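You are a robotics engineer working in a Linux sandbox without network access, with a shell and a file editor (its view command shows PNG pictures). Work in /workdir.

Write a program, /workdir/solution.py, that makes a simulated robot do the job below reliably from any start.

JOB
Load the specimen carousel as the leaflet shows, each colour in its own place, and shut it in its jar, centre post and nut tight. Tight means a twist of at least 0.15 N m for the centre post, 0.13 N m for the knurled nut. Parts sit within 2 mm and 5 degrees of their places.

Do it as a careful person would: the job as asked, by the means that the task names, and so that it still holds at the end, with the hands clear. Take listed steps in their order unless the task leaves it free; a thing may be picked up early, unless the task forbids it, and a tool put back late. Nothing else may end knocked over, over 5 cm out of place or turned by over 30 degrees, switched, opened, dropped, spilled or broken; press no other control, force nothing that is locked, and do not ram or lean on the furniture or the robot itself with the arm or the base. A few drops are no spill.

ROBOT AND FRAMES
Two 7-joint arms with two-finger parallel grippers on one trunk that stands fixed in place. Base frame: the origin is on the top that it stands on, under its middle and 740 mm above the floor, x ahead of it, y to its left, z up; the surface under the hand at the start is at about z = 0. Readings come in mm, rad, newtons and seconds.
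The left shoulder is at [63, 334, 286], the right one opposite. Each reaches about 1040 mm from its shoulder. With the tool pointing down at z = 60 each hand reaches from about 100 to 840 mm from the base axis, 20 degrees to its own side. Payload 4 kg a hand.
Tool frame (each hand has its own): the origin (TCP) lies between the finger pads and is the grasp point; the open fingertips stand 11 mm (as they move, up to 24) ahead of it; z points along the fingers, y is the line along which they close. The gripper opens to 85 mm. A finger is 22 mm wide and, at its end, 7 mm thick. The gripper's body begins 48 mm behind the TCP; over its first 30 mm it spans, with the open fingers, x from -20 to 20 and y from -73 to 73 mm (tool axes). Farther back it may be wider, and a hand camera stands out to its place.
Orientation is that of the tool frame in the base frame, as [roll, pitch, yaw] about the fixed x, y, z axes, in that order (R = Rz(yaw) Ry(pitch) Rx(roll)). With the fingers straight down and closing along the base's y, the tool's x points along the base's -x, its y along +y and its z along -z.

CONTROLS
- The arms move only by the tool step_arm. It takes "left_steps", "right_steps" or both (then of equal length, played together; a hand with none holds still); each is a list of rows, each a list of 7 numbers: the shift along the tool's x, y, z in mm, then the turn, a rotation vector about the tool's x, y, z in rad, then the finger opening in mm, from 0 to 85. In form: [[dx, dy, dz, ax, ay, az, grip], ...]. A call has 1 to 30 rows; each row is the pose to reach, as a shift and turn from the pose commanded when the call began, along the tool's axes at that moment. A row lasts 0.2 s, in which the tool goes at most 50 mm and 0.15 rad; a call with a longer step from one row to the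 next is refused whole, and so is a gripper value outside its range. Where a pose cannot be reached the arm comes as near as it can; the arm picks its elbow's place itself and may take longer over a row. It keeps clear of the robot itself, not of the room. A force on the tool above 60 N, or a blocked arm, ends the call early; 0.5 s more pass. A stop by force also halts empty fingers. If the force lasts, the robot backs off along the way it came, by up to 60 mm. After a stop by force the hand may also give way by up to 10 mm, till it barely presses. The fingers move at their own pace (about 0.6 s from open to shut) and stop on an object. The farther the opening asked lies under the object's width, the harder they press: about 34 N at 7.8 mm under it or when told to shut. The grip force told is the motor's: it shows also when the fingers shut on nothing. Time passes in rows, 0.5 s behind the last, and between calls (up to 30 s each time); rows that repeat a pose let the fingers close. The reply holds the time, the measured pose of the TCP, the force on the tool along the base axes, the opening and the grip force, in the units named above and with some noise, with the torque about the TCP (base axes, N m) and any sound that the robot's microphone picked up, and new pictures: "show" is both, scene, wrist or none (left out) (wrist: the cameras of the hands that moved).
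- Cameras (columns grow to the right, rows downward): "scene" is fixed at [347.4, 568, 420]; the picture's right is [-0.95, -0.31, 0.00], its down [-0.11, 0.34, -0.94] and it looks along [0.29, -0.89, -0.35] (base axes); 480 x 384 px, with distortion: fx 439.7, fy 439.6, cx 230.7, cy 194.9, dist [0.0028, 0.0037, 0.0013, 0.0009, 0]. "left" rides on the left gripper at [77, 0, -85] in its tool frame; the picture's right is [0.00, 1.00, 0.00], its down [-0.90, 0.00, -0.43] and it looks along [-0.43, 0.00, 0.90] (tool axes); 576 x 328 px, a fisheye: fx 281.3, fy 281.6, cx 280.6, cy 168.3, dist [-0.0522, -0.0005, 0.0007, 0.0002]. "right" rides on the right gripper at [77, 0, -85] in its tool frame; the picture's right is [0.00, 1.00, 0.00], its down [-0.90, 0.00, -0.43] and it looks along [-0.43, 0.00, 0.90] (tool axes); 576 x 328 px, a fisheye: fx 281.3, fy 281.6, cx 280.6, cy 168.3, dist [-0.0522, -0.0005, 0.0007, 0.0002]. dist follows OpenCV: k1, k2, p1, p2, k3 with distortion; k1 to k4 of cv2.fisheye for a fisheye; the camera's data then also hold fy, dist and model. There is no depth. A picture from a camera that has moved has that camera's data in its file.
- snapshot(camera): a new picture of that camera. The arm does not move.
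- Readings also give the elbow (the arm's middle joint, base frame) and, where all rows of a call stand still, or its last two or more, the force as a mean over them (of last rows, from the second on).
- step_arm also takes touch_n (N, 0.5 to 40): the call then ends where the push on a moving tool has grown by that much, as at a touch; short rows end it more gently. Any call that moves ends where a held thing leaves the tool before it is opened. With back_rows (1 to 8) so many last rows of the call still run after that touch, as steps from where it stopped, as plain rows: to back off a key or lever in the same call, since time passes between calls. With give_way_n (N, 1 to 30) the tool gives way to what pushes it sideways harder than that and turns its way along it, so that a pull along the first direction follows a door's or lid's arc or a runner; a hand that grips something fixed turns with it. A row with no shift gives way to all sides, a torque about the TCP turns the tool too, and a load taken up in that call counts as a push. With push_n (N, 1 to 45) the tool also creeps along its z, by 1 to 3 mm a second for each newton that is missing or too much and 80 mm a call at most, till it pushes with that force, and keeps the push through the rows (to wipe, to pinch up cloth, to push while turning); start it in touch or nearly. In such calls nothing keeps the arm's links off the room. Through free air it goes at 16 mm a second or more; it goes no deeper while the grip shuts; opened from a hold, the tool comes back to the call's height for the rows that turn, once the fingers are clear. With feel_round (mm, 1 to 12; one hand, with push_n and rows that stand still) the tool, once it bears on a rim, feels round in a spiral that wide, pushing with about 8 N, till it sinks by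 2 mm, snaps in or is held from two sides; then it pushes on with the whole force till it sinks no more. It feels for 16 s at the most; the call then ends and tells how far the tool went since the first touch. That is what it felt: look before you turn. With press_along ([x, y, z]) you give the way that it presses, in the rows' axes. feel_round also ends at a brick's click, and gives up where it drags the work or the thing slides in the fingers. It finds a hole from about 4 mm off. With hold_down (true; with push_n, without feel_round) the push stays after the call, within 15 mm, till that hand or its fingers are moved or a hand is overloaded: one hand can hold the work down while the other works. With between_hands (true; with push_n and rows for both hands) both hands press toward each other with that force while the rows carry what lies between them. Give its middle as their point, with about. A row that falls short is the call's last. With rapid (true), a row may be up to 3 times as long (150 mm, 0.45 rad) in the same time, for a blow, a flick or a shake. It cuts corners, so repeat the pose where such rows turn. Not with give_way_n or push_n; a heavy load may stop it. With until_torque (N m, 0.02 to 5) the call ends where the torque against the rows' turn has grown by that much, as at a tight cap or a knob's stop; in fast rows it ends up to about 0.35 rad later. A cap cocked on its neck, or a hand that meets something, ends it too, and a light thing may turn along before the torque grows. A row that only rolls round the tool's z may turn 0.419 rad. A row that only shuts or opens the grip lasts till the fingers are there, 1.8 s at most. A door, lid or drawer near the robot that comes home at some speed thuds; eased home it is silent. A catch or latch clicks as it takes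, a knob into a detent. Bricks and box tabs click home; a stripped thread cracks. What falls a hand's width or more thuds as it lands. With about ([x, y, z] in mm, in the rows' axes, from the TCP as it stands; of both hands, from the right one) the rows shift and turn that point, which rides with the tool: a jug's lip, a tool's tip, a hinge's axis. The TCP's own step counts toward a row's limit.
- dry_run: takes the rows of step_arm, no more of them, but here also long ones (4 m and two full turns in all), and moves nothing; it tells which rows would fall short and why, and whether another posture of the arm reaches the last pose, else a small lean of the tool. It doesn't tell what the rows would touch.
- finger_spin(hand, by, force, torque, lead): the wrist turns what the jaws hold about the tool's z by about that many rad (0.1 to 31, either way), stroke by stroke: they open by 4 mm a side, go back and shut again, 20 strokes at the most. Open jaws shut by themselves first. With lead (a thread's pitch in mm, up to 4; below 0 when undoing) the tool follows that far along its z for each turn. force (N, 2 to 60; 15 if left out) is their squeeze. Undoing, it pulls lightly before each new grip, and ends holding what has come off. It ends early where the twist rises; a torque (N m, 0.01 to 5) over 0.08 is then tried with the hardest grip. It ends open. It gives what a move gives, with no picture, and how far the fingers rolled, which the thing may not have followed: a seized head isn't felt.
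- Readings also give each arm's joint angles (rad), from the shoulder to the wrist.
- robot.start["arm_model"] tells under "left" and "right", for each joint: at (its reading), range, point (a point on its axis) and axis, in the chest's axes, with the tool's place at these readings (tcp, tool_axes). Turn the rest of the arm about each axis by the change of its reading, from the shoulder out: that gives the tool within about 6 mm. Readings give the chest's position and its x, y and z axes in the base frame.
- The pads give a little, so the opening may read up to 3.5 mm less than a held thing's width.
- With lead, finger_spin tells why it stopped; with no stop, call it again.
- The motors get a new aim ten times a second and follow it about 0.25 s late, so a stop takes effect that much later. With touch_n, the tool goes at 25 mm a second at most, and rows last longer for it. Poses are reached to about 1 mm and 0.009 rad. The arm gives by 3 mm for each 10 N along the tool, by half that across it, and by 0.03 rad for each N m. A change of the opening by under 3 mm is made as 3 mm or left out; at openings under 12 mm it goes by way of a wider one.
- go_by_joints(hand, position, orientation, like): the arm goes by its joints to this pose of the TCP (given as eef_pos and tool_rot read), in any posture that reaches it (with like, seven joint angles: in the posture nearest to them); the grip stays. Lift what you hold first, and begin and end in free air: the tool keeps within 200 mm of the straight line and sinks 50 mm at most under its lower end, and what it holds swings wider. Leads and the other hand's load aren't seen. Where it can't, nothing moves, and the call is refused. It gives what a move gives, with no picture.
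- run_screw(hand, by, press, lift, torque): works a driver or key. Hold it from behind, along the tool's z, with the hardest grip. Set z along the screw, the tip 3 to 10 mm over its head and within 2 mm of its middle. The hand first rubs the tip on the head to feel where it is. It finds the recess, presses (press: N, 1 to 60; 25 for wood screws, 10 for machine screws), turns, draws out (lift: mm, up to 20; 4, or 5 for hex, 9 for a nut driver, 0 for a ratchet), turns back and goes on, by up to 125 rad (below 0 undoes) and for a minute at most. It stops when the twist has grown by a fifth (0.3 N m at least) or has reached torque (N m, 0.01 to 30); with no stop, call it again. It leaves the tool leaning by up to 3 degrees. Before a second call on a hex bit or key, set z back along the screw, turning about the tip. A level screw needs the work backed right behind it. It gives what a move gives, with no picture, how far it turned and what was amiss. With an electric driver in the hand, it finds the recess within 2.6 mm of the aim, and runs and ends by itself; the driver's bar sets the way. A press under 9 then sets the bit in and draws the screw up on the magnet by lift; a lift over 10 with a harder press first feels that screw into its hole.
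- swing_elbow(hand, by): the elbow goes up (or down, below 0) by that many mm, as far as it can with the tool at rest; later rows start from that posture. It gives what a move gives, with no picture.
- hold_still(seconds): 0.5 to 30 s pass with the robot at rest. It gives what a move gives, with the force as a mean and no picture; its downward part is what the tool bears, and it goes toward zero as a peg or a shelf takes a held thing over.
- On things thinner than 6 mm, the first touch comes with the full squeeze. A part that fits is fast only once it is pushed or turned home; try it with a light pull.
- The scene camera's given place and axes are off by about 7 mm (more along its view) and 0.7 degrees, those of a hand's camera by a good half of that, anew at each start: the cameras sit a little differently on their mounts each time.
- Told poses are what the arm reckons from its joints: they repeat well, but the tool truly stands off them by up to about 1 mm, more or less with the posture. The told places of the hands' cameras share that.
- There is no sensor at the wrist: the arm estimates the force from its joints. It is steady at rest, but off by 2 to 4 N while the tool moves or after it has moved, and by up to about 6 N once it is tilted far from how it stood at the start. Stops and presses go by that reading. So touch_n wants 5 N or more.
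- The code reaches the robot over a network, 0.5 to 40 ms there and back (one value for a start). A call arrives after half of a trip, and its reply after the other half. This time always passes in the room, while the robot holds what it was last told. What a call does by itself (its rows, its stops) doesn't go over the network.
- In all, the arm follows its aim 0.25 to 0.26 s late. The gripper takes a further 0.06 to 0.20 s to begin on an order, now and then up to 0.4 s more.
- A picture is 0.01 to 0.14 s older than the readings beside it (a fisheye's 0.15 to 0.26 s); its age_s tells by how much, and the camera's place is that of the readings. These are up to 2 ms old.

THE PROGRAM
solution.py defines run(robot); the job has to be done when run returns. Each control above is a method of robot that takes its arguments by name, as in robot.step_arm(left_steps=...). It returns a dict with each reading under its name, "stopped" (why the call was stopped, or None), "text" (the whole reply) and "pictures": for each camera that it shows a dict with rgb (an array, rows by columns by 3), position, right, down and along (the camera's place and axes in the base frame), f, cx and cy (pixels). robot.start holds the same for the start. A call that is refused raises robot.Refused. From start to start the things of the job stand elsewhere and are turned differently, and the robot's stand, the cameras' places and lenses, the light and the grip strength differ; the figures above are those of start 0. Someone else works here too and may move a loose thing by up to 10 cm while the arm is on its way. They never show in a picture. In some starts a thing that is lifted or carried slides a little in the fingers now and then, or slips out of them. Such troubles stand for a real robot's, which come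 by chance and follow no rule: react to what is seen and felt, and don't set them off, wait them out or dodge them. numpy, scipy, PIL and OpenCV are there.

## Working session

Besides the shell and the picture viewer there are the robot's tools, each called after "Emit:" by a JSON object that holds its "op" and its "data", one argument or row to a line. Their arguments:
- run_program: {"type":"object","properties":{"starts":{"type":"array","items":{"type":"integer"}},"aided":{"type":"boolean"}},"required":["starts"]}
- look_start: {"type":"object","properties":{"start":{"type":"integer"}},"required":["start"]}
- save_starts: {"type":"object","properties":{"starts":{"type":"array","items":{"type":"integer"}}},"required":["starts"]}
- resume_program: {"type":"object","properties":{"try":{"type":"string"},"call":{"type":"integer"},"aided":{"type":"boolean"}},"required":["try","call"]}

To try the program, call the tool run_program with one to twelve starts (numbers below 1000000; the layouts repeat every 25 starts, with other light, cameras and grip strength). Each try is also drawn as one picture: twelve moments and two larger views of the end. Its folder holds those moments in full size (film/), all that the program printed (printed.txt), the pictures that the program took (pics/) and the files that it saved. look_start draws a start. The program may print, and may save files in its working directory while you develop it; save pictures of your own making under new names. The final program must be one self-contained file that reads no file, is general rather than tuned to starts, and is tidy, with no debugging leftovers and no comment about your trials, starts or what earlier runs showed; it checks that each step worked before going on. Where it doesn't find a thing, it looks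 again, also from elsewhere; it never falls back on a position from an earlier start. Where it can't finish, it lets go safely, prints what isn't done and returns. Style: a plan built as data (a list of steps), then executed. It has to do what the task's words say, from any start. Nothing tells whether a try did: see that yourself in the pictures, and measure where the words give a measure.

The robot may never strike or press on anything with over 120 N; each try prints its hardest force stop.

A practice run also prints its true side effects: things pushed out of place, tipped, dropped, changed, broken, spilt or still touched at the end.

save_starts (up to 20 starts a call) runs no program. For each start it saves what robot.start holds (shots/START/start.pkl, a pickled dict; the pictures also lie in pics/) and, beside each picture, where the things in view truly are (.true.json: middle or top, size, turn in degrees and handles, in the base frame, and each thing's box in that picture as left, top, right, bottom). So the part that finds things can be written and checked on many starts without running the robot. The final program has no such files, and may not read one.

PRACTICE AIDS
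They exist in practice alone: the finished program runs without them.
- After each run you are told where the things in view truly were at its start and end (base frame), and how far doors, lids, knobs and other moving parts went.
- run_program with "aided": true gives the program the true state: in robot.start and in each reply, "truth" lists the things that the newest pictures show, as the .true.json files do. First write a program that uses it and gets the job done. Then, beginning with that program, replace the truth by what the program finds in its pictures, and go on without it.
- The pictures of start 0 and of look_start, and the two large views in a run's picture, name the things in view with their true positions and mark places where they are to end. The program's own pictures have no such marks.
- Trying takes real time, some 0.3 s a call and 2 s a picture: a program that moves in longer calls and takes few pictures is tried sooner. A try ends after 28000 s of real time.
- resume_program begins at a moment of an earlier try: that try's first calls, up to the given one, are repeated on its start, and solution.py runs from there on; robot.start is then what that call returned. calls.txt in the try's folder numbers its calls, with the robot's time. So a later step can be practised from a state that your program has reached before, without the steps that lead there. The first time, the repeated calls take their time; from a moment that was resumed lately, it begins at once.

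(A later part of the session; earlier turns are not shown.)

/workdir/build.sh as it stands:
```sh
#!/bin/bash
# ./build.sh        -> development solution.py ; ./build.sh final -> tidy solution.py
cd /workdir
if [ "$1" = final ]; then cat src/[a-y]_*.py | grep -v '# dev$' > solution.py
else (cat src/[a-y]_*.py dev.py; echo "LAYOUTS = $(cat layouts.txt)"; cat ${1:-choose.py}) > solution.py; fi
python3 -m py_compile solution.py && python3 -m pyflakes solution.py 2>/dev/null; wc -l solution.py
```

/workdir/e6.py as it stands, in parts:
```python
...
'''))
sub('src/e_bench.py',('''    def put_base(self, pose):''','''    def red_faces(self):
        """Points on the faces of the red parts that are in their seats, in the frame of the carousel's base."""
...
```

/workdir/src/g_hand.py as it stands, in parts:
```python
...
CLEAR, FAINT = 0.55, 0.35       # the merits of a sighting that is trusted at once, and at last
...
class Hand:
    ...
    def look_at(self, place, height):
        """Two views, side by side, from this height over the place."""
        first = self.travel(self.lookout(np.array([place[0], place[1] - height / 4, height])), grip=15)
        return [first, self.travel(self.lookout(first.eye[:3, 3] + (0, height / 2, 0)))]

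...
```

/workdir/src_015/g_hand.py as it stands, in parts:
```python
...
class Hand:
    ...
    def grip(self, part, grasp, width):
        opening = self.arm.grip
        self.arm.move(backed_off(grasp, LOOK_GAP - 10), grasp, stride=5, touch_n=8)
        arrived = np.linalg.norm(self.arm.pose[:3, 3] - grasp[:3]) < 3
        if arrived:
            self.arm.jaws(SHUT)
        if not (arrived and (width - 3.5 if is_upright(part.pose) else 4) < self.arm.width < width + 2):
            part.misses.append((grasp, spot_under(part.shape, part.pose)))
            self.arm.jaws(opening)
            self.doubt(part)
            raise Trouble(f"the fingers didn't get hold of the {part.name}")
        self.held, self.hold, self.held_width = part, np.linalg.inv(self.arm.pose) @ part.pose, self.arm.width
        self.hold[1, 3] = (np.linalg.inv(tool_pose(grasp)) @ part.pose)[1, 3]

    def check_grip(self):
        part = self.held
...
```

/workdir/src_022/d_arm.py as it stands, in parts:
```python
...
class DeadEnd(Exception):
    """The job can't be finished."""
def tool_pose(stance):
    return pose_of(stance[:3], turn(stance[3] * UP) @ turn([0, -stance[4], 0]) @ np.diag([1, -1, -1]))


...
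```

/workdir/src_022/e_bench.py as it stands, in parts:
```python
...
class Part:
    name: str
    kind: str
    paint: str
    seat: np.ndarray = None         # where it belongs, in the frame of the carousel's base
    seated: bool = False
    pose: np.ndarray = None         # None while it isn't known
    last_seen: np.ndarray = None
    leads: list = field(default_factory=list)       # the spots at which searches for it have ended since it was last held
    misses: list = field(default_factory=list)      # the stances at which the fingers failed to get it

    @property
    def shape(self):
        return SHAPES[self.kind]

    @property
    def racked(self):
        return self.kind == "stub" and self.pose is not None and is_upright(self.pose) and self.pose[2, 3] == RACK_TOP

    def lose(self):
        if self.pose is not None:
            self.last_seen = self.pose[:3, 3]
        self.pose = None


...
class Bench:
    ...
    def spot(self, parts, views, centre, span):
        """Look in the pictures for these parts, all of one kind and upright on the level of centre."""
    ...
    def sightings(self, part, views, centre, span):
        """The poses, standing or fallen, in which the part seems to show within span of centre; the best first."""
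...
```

```bash
cd /workdir; ls runs | tail -4; R=$(ls -d runs/*022* | head -1); echo $R; ls -la --time-style=full-iso runs | tail -30 | cut -c30-120; nproc
```

```text
022_start555
022_start556
022_start557
022_start558
runs/022_start543
96 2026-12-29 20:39:41.540838281 +0000 020_start530
96 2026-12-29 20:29:33.860865571 +0000 020_start531
96 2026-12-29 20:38:04.300842648 +0000 020_start532
96 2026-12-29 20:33:08.980855910 +0000 020_start533
96 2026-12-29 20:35:14.292850283 +0000 020_start534
96 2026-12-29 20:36:49.504846007 +0000 020_start535
96 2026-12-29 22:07:43.212601087 +0000 021_start536
96 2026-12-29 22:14:13.156583575 +0000 021_start537
96 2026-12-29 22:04:24.128610027 +0000 021_start538
96 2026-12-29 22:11:19.796591360 +0000 021_start539
96 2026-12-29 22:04:17.728610315 +0000 021_start540
96 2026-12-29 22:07:12.328602474 +0000 021_start541
96 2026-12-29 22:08:00.484600311 +0000 021_start542
96 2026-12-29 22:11:27.712591005 +0000 021_start543
96 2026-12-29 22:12:21.672588581 +0000 021_start544
96 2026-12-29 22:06:37.792604025 +0000 021_start545
96 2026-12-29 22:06:13.516605115 +0000 021_start546
96 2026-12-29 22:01:20.668618266 +0000 021_start547
96 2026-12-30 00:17:35.304251153 +0000 022_start543
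96 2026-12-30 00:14:02.812260695 +0000 022_start548
96 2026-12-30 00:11:01.228268850 +0000 022_start549
96 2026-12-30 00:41:14.632187412 +0000 022_start550
96 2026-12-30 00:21:19.988241062 +0000 022_start551
96 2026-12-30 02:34:56.243881061 +0000 022_start552
96 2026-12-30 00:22:23.464238212 +0000 022_start553
96 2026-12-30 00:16:04.820255216 +0000 022_start554
96 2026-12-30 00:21:16.440241222 +0000 022_start555
96 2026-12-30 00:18:41.860248164 +0000 022_start556
96 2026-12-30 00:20:16.456243915 +0000 022_start557
96 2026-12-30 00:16:47.748253288 +0000 022_start558
2
```

```bash
cd /workdir; sed -n 1,225p src/g_hand.py
```

```text
# ---------------------------------------------------------------- looking, taking and putting down

LOOK_GAP = 45           # the hand looks at a part from this far off before it takes it
CAMERA_TILT = 0.445     # with this tilt the camera looks straight down
BERTH = 12              # by this much the hand passes over things
EARLY = 7.5             # a part that touches so far above the top stands on something else
CLEAR, FAINT = 0.55, 0.35       # the merits of a sighting that is trusted at once, and at last
LOOKOUTS = [np.array([x, y]) for x in (400, 580, 760, 940) for y in (-600, -360, -120, 120)]


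def lookouts(near):
    """The place itself, and then places ever farther off."""
    return [near[:2], *sorted(LOOKOUTS, key=lambda place: np.linalg.norm(place - near[:2]))]


class Hand:
    """The working arm with its camera, and the part that it holds."""

    def __init__(self, robot, bench):
        self.arm, self.bench = Arm(robot, "right"), bench
        self.camera = Camera(robot.start["pictures"]["right"], self.arm.pose)
        self.held, self.hold, self.held_width = None, None, 0
        self.occupied = []      # the spots at which a part that was to be put down touched something unforeseen

    # -------- moving

    def points_at(self, stance, openings):
        load = [moved(self.hold, part_points(self.held.shape))] if self.held else []
        return moved(tool_pose(stance), np.concatenate([hand_points(round(opening)) for opening in openings] + load))

    def clear_height(self, stance, openings):
        """The least height of the stance at which the hand, with what it holds, passes over the things there."""
        points = self.points_at(stance, openings)
        return stance[2] + BERTH + (self.bench.level_at(points, BERTH, self.held) - points[:, 2]).max()

    def crowding(self, stance, opening, part, *further):
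        """How hard the things round the part hem the hand in at the stance and above it; infinite if it can't go there."""
        stances = [stance, raised(stance, LOOK_GAP), raised(stance, 15), *further]
        if not all(self.arm.reaches(stance) for stance in stances):
            return np.inf
        points = np.concatenate([moved(tool_pose(stance), hand_points(round(opening))) for stance in stances])
        gaps, trespass = self.bench.gaps(points, part, self.held), self.bench.trespass(points)
        if min(gaps.min(), points[:, 2].min()) < 0.3 or trespass > 40:
            return np.inf
        low_elbow = max(50 - elbow_room(self.arm.highest_elbow(stance)), 0)
        return ((np.maximum(7 - gaps, 0) ** 2).sum() + trespass + low_elbow) / 10

    def route(self, goal, openings):
        """Corners that lead to over the goal. A held part goes no higher than it has to, so that it can't fall far."""
        start = self.arm.stance
        line = [self.arm.within_reach(stance) for stance in [start, *between(start, goal, 20)]]
        heights = np.array([self.clear_height(stance, openings) for stance in line])
        heights[0], heights[-1] = max(heights[0], start[2] + (20 if self.held else 0)), max(heights[-1], goal[2])
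        if self.held:
            ramp = 10 * np.arange(len(line))
            heights = np.maximum.accumulate(np.maximum.accumulate((heights - ramp)[::-1])[::-1] + ramp)
            return [raised(stance, height - stance[2]) for stance, height in zip(line, heights)]
        return [raised(end, max(heights.max(), 85) - end[2]) for end in (start, goal)]

    def travel(self, *ending, grip=None):
        """Go over the things on the way and through the last corners; return the view from there."""
        grip = None if self.held else grip
        corners = [*self.route(ending[0], {self.arm.width, grip or self.arm.width}), *ending]
        return self.go(along(self.arm.stance, corners, 25 if self.held else 40), grip)

    def go(self, stances, grip=None):
        """Go through the stances and return the view from the last."""
        stances = [self.arm.within_reach(stance) for stance in stances]
        arrived = self.arm.sweep(stances + stances[-1:], grip, show="wrist")
        self.check_grip()
        self.arm.true_up()
        if not arrived or np.linalg.norm(self.arm.pose[:3, 3] - stances[-1][:3]) > 15:
            raise Trouble(f"the arm didn't get where it was sent ({self.arm.stopped})")
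        return View(self.camera, self.arm.reply["pictures"]["right"]["rgb"], self.arm.pose, self.arm.width)

    # -------- looking

    def lookout(self, spot):
        """The stance at which the camera looks straight down from that spot, or from as near to it as is safe."""
        stance = self.arm.within_reach(stance_with(self.camera.mount[:3, 3], spot, 0, CAMERA_TILT))
        while self.bench.trespass(self.points_at(stance, [OPEN])) > 0:
            stance = self.arm.within_reach(displaced(stance, -10 * LEAFLET_SIDE))
        return raised(stance, max(self.clear_height(stance, [SHUT, OPEN]) - stance[2], 0))

    def look_at(self, place, height):
        """Two views, side by side, from this height over the place."""
        first = self.travel(self.lookout(np.array([place[0], place[1] - height / 4, height])), grip=15)
        return [first, self.travel(self.lookout(first.eye[:3, 3] + (0, height / 2, 0)))]

    def close_sightings(self, part, place, height, examined):
        """Look at the place, and then from close by at whatever seems to be the part and wasn't examined before."""
        for merit, pose in self.bench.sightings(part, self.look_at(place, height), place, 200)[:6]:
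            spot = spot_under(part.shape, pose)
            log("seems", part.name, "%.2f" % merit, spot, "%.2f" % pose[2, 2])  # dev
            if merit > 0.25 and all(np.linalg.norm((spot - other)[:2]) > 15 for other in examined):
                examined.append(spot)
                yield from self.bench.sightings(part, self.look_at(spot, spot[2] + part.shape.top + 165), spot, 30)[:1]

    def search(self, part):
        """Look for a part, first where it was seen last. The longer that takes, the less clearly it has to show."""
        near = self.bench.base.pose[:3, 3] if part.last_seen is None else part.last_seen
        best, best_pose = 0, None
        for height, examined in ((250, part.leads[2:]), (210, [])):
            for count, place in enumerate(lookouts(near)):
                for merit, pose in self.close_sightings(part, place, height, examined):
                    log("close", "%.2f" % merit, spot_under(part.shape, pose).round(), "%.2f" % pose[2, 2])  # dev
                    if merit > best:
                        best, best_pose = merit, pose
                    if best > CLEAR:
                        break
                if best > max(CLEAR - 0.04 * count, FAINT):
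                    part.pose = best_pose
                    part.leads.append(spot_under(part.shape, best_pose))
                    return
        raise DeadEnd(f"the {part.name} is nowhere to be seen")

    def find_lost(self):
        for part in self.bench.parts:
            if part.pose is None:
                self.search(part)

    def measure(self, part, view):
        """Measure a part that rests close by; tell whether it is there."""
        pose, share = fit_resting([view], part.shape, part.pose, 6, 0.2)
        if part.kind == "plate":
            pose, share = fit_key_hole(view, pose, 2)
        match = coat_match([view], part.shape, part.paint, pose)
        log("measure", part.name, "shift", pose[:3, 3] - part.pose[:3, 3], "share %.2f paint %.2f" % (share, match))  # dev
        shows = share > 0.42 and match > 0.3
        if shows:
            part.pose = right_way_round(view, part.shape, pose)
        return shows

    def doubt(self, part):
        """Stop relying on where the part was; if that was in the rack, the rack may have been moved."""
        if part.racked:
            self.bench.follow_rack(self.look_at(self.bench.rack.pose[:3, 3], 300))
        else:
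            part.lose()

    # -------- taking

    def drawbacks(self, part, stance):
        """What speaks against a grasp: that it has failed, or that the plate's key hole can't be seen and turned home."""
        cost = REGRIP * sum(np.abs(stance - miss)[3:].max() < 0.25 for miss in part.misses)
        if part.kind == "plate":
            from_key, base = stance[3] - yaw_of(part.pose), self.bench.base.pose
            swing = wrapped(yaw_of(base) + from_key - self.arm.bearing(base[:3, 3]))
            cost += 1.5 * (1 - np.cos(from_key)) + (0.3 * abs(swing) if abs(swing) < 2.1 else REGRIP)
        return cost

    def best_grasp(self, part, limit=np.inf):
        """The stance at which the part is best taken, its width there and the opening; None if there is none."""
        bearing, options = self.arm.bearing(part.pose[:3, 3]), []
        for stances, cost, width in (standing_grasps if is_upright(part.pose) else fallen_grasps)(part.shape, part.pose, bearing):
            cost += work_left(part.shape, np.linalg.inv(tool_pose(stances[0])) @ part.pose)
            for stance in stances:
                price = cost + 0.5 * abs(stance[3] - bearing) + self.drawbacks(part, stance)
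                options += [(price, (stance, width, width + 12)), (price + 1, (stance, width, width + 6))]

        def crowding(choice):
            grasp, _, opening = choice
            return self.crowding(grasp, opening, part, *(backed_off(grasp, gap) for gap in (15, 30, LOOK_GAP)))

        return cheapest(options, crowding, limit)

    def make_room(self, part):
        """Move the loose part that keeps the fingers from this one; tell whether there was one."""
        for other in self.bench.loose_by(part)[:2]:
            pose, other.pose = other.pose, None
            freed = self.best_grasp(part)
            other.pose = pose
            if freed and self.best_grasp(other):
                self.take(other)
                self.set_aside(part.pose[:3, 3])
                return True
        return False

    def take(self, part):
        """Look at the part from close by and grip it. If it doesn't show there, it is sought; if found there again, taken."""
        doubted = None
        for _ in range(6):
            self.find_lost()
            expected, choice = part.pose, self.best_grasp(part)
            if choice is None and self.make_room(part):
                continue
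            if choice is None:
                part.lose()
                raise Trouble(f"there is no room to take the {part.name}")
            grasp, width, opening = choice
            log("grasp", part.name, grasp, "width %.1f opening %.1f" % (width, opening))  # dev
            view = self.travel(backed_off(grasp, LOOK_GAP), grip=opening)
            if self.measure(part, view) or (doubted is not None and distance(doubted, expected) < 3):
                motion = part.pose @ np.linalg.inv(expected)
                if distance(part.pose, expected) < 4 and abs(yaw_of(motion)) < 0.25:
                    return self.grip(part, self.arm.stance_of(motion @ tool_pose(grasp)), width, view)
            else:
                self.doubt(part)
            doubted = expected
        raise Trouble(f"the {part.name} doesn't stay where it is seen")

    def grip(self, part, grasp, width, view):
        """Go down to the grasp and shut the fingers. If something is in their way, a neighbour may have been moved."""
        opening = self.arm.grip
        self.arm.move(backed_off(grasp, LOOK_GAP - 10), grasp, stride=5, touch_n=8)
        arrived = np.linalg.norm(self.arm.pose[:3, 3] - grasp[:3]) < 3
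        if arrived:
            self.arm.jaws(SHUT)
        for other in () if arrived else self.bench.loose_by(part):
            if not self.measure(other, view):
                other.lose()
        if not (arrived and (width - 3.5 if is_upright(part.pose) else 4) < self.arm.width < width + 2):
            part.misses.append(grasp)
            self.arm.jaws(opening)
            self.doubt(part)
            raise Trouble(f"the fingers didn't get hold of the {part.name}")
        self.held, self.hold, self.held_width = part, np.linalg.inv(self.arm.pose) @ part.pose, self.arm.width
        self.hold[1, 3], part.leads = (np.linalg.inv(tool_pose(grasp)) @ part.pose)[1, 3], []

    def check_grip(self):
        part = self.held
        if part and (self.arm.width < self.held_width / 2 or "left the tool" in (self.arm.stopped or "")):
            part.pose, self.held = self.arm.pose @ self.hold, None
```

```bash
cd /workdir; cat runs/022_start552/printed.txt | cut -c1-200 | tail -20; wc -l runs/022_start55*/calls.txt; ls -la --time-style=full-iso runs/022_start552/pics | awk '{print $7}' | cut -c1-4 | sort | uniq -c
```

```text
put the black mount in its place: the black mount slipped out of the fingers
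screw the knurled nut tight: the knurled nut didn't run down its thread
screw the knurled nut tight: the knurled nut slipped out of the fingers
screw the knurled nut tight: there is no room to take the knurled nut
screw the knurled nut tight: there is no room to take the knurled nut
screw the knurled nut tight: there is no room to take the knurled nut
screw the knurled nut tight: the knurled nut doesn't stay where it is seen
screw the knurled nut tight: the fingers didn't get hold of the knurled nut
screw the knurled nut tight: the knurled nut doesn't stay where it is seen
Not done: screw the knurled nut tight
  308 runs/022_start550/calls.txt
  218 runs/022_start551/calls.txt
  975 runs/022_start552/calls.txt
  207 runs/022_start553/calls.txt
  211 runs/022_start554/calls.txt
  200 runs/022_start555/calls.txt
  188 runs/022_start556/calls.txt
  234 runs/022_start557/calls.txt
  193 runs/022_start558/calls.txt
 2734 total
      1 
   1648 00:0
      2 02:3
```

```bash
cd /workdir; for d in runs/01[3-9]_* runs/02*; do echo "$(wc -l < $d/calls.txt) $d $(grep -c 'is loaded and shut' $d/printed.txt)"; done | sort -n | tail -16; sed -n 205,260p runs/022_start552/calls.txt | cut -c1-130
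```

```text
340 runs/015_start11 1
350 runs/018_start12 0
355 runs/013_start20 0
396 runs/019_start3 1
399 runs/014_start7 0
400 runs/013_start19 1
408 runs/019_start1 1
437 runs/019_start4 1
451 runs/018_start19 0
508 runs/018_start24 0
554 runs/019_start2 1
599 runs/018_start17 0
602 runs/013_start21 0
716 runs/015_start7 0
975 runs/022_start552 0
1263 runs/019_start0 0
205 734.6 s finger_spin
206 736.6 s finger_spin
207 738.6 s finger_spin
208 739.4 s step_arm
209 740.3 s step_arm
210 741.2 s step_arm
211 744.8 s step_arm
212 746.8 s step_arm
213 754.0 s step_arm
214 755.8 s step_arm
215 760.2 s step_arm
216 762.2 s step_arm
217 769.2 s step_arm
218 771.5 s step_arm
219 779.9 s step_arm
220 781.9 s step_arm
221 789.0 s step_arm
222 790.8 s step_arm
223 794.9 s step_arm
224 796.6 s swing_elbow
225 797.8 s step_arm
226 799.6 s step_arm
227 803.6 s step_arm
228 806.9 s step_arm
229 808.8 s step_arm
230 816.8 s step_arm
231 818.9 s step_arm
232 822.0 s step_arm
233 823.8 s step_arm
234 826.7 s step_arm
235 828.4 s step_arm
236 832.6 s step_arm
237 834.6 s step_arm
238 841.6 s step_arm
239 843.4 s step_arm
240 847.2 s step_arm
241 849.0 s step_arm
242 852.9 s step_arm
243 854.7 s step_arm
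244 859.6 s step_arm
245 861.5 s step_arm
246 871.3 s step_arm
247 873.3 s step_arm
248 878.1 s step_arm
249 880.8 s step_arm
250 884.8 s step_arm
251 886.5 s step_arm
252 890.7 s step_arm
253 892.5 s step_arm
254 897.1 s step_arm
255 898.9 s step_arm
256 903.9 s step_arm
257 907.2 s step_arm
258 909.2 s step_arm
259 918.5 s step_arm
260 920.2 s step_arm
```

```bash
cd /workdir; cat > e11.py <<'EOF'
def sub(path, old, new):
    s = open(path).read()
    assert s.count(old) == 1, (path, old, s.count(old))
    open(path, "w").write(s.replace(old, new))

sub("src/e_bench.py", "    misses: list = field(default_factory=list)      # the stances at which the fingers failed to get it\n",
    "    looks: int = 0                                  # how many looks those searches took\n"
    "    misses: list = field(default_factory=list)      # the stances at which the fingers failed to get it\n")
sub("src/g_hand.py", "CLEAR, FAINT = 0.55, 0.35 ", "PATIENCE = 75           # after so many looks a lost part is given up\nCLEAR, FAINT = 0.55, 0.35 ")
sub("src/g_hand.py", '''    def close_sightings(self, part, place, height, examined):
''', '''    def look_for(self, part, place, height, span):
        """The sightings of a lost part within span of the place, from this height."""
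        part.looks += 1
        if part.looks > PATIENCE:
            raise DeadEnd(f"the {part.name} wasn't found in {PATIENCE} looks")
        return self.bench.sightings(part, self.look_at(place, height), place, span)

    def close_sightings(self, part, place, height, examined):
''')
sub("src/g_hand.py", "self.bench.sightings(part, self.look_at(place, height), place, 200)[:6]", "self.look_for(part, place, height, 200)[:6]")
sub("src/g_hand.py", "self.bench.sightings(part, self.look_at(spot, spot[2] + part.shape.top + 165), spot, 30)[:1]", "self.look_for(part, spot, spot[2] + part.shape.top + 165, 30)[:1]")
sub("src/g_hand.py", "        self.hold[1, 3], part.leads = (np.linalg.inv(tool_pose(grasp)) @ part.pose)[1, 3], []\n",
    "        self.hold[1, 3] = (np.linalg.inv(tool_pose(grasp)) @ part.pose)[1, 3]\n        part.leads, part.looks = [], 0\n")
EOF
python3 e11.py && ./build.sh all.py; sed -n 1,25p mock.py | cut -c1-180; grep -n "argv" mock.py | cut -c1-200; grep -n "def search" -A3 mock.py | cut -c1-200; grep -n "sightings" mock.py | cut -c1-200
```

```text
1911 solution.py
import sys,pickle,json,importlib.util,os,time,cv2,numpy as np
os.makedirs('/tmp/mock',exist_ok=True)
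spec=importlib.util.spec_from_file_location('solution','/workdir/solution.py'); S=importlib.util.module_from_spec(spec); sys.modules['solution']=S; spec.loader.exec_module(S)
from scipy.spatial.transform import Rotation as Rot
import ik
COL=dict(yellow=(220,190,40),orange=(215,110,35),red=(200,50,45),pink=(215,140,160),purple=(130,60,160),blue=(55,70,170),teal=(50,175,170),green=(60,150,62),white=(215,212,210),bla
def truth(s):
    T={}
    for c in ['scene','left','right']:
        for t in json.load(open(f'/workdir/shots/{s%25}/pics/000_{c}.true.json'))['things']: T[tuple(t['centre'])]=t
    return list(T.values())
class Thing:
    def __init__(s,kind,paint,pose): s.kind,s.paint,s.pose=kind,paint,pose; s.shape=S.SHAPES[kind]
class Mock:
    class Refused(Exception): pass
    def __init__(s,seed,events=()):
        s.rng=np.random.default_rng(seed); s.start=pickle.load(open(f'/workdir/shots/{seed%25}/start.pkl','rb')); s.events=dict(events); s.n=0; s.t=0; s.lifts=0
        s.tool={k:S.pose_of(s.start[k+'_eef_pos'],Rot.from_euler('xyz',s.start[k+'_tool_rot']).as_matrix()) for k in('left','right')}; s.w=85; s.held=None; s.turns=0; s.q=np.array(
        s.cam=S.Camera(s.start['pictures']['right'],s.tool['right']); s.cam.mount=s.cam.mount@S.shifted(np.eye(4),s.rng.normal(size=6)*[2,2,2,.004,.004,.004])
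        v,u=np.mgrid[:328,:576]; d=(np.dstack([u,v])-s.cam.middle)/s.cam.focal; r=np.linalg.norm(d,axis=2); th=r.copy()
        for _ in range(6): th=r/np.polyval(s.cam.bend,th**2)
        s.rays=np.dstack([d/r[...,None]*np.sin(th)[...,None],np.cos(th)]).astype(np.float32)
        T=truth(seed); g=lambda n:[t for t in T if t['name']==n]; at=lambda t,z=0,y=0:S.pose_of([*t[:2],z],S.turn(y*S.UP))
        s.things=[Thing('base','black',at(g('jar base')[0]['centre'],0,.8)),Thing('plate','white',at(g('carousel plate')[0]['centre'],0,1.4))]
        s.things+=[Thing('mount',p,at(t['centre'])) for p,t in zip(S.MOUNTS,g('small mount'))]+[Thing('collar','copper',at(t['centre'])) for t in g('grounding collar')]
183:    name=sys.argv[2] if len(sys.argv)>2 else 'none'; D='/tmp/mock/'+name; os.makedirs(D,exist_ok=True); os.chdir(D); ev,kinds=SCEN[name]
185:    m=Mock(int(sys.argv[1]),ev); t0=time.time(); S.run(m); m.report(); print('real %.0f'%(time.time()-t0))
```

```bash
cd /workdir; sed -n 170,184p mock.py | cut -c1-260; (OMP_NUM_THREADS=1 timeout 200 python3 -u mock.py 3 none > /tmp/m3.txt; tail -4 /tmp/m3.txt | cut -c1-200)
```

```text
    return f
rk=lambda x,y:(lambda s:S.moved(s.find('rack').pose,[x,y,0])); bs=lambda x,y:(lambda s:s.find('base').pose[:3,3]+(x,y,0))
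SCEN={'none':({},None),
 'stubs':({('kind','stub','yellow'):drop(180,bs(-20,170)),('kind','stub','black'):drop(97,bs(20,130)),('kind','stub','orange'):drop(47,bs(-60,150)),('kind','stub','blue'):drop(97,bs(0,-66)),('kind','stub','white'):drop(180,bs(0,106))},('plate','stub')),
 'edge':({('kind','stub','yellow'):drop(97,rk(0,55),lambda s:S.yaw_of(s.find('rack').pose)),('kind','stub','black'):drop(97,rk(30,-56),lambda s:S.yaw_of(s.find('rack').pose)+.8),('kind','stub','orange'):drop(180,rk(24,0)),('kind','stub','blue'):drop(47,rk(-72,
 'parts':({('kind','post','brass'):drop(90,bs(150,90)),('kind','mount','black'):drop(90,bs(170,40)),('kind','mount','red'):drop(180,bs(200,120)),('kind','collar','copper'):drop(180,bs(140,30))},('plate','post','mount','collar')),
 'top':({('kind','nut','black'):drop(180,bs(140,80)),('kind','lid','white'):drop(0,bs(210,-180)),('kind','plate','white'):drop(0,bs(-170,150))},('plate','post','lid','nut')),
 'prop':({('kind','lid','white'):prop(160,30),('kind','plate','white'):prop(150,15)},('plate','post','lid')),
 'moves':({17:shove('base',None,(70,50),.4),42:shove('rack',None,(40,60),.3)},('plate','stub')),
}
SCEN['full']=(SCEN['stubs'][0],None)
SCEN['fullmoves']=(SCEN['moves'][0],None)
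if __name__=='__main__':
    name=sys.argv[2] if len(sys.argv)>2 else 'none'; D='/tmp/mock/'+name; os.makedirs(D,exist_ok=True); os.chdir(D); ev,kinds=SCEN[name]
    if kinds: S.choose=lambda s,job,plan:[st for st in plan if not st.arguments or st.arguments[0].kind in kinds]
The carousel is loaded and shut in its jar.
swings 1 room 39 calls 188 time 731
plate 0.0; centre post 0.1; black mount 0.1; red mount 0.1; green mount 0.0; black mount's collar 0.1; red mount's collar 0.1; green mount's collar 0.1; yellow stub 1.5; black stub 1.3; orange stub 1.
real 60
```

```bash
cd /workdir; (OMP_NUM_THREADS=1 timeout 240 python3 -u mock.py 3 top > /tmp/mt.txt 2>&1 &  OMP_NUM_THREADS=1 timeout 240 python3 -u mock.py 5 parts > /tmp/mp.txt 2>&1; wait); for f in /tmp/mt.txt /tmp/mp.txt; do grep TROUBLE $f | cut -c1-140; tail -4 $f | cut -c1-240; done; ./build.sh final; python3 lint.py | head -3; cp solution.py final_v4.py; cp -r src src_023; grep -n "log(\|DEV" solution.py | head
```

```text
The carousel is loaded and shut in its jar.
swings 3 room 45 calls 98 time 540
plate 0.0; centre post 0.0; black mount 181.3; red mount 229.0; green mount 353.4; black mount's collar 212.9; red mount's collar 187.6; green mount's collar 244.8; yellow stub 242.7; black stub 227.3; orange stub 291.1; blue stub 232.7; wh
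real 65
The carousel is loaded and shut in its jar.
swings 3 room 20 calls 206 time 547
plate 0.0; centre post 0.0; black mount 0.1; red mount 0.1; green mount 0.1; black mount's collar 0.0; red mount's collar 0.1; green mount's collar 0.1; yellow stub 270.9; black stub 213.3; orange stub 180.2; blue stub 353.1; white stub 285
real 128
1840 solution.py
once only: []
undefined: set()
long lines: []
```

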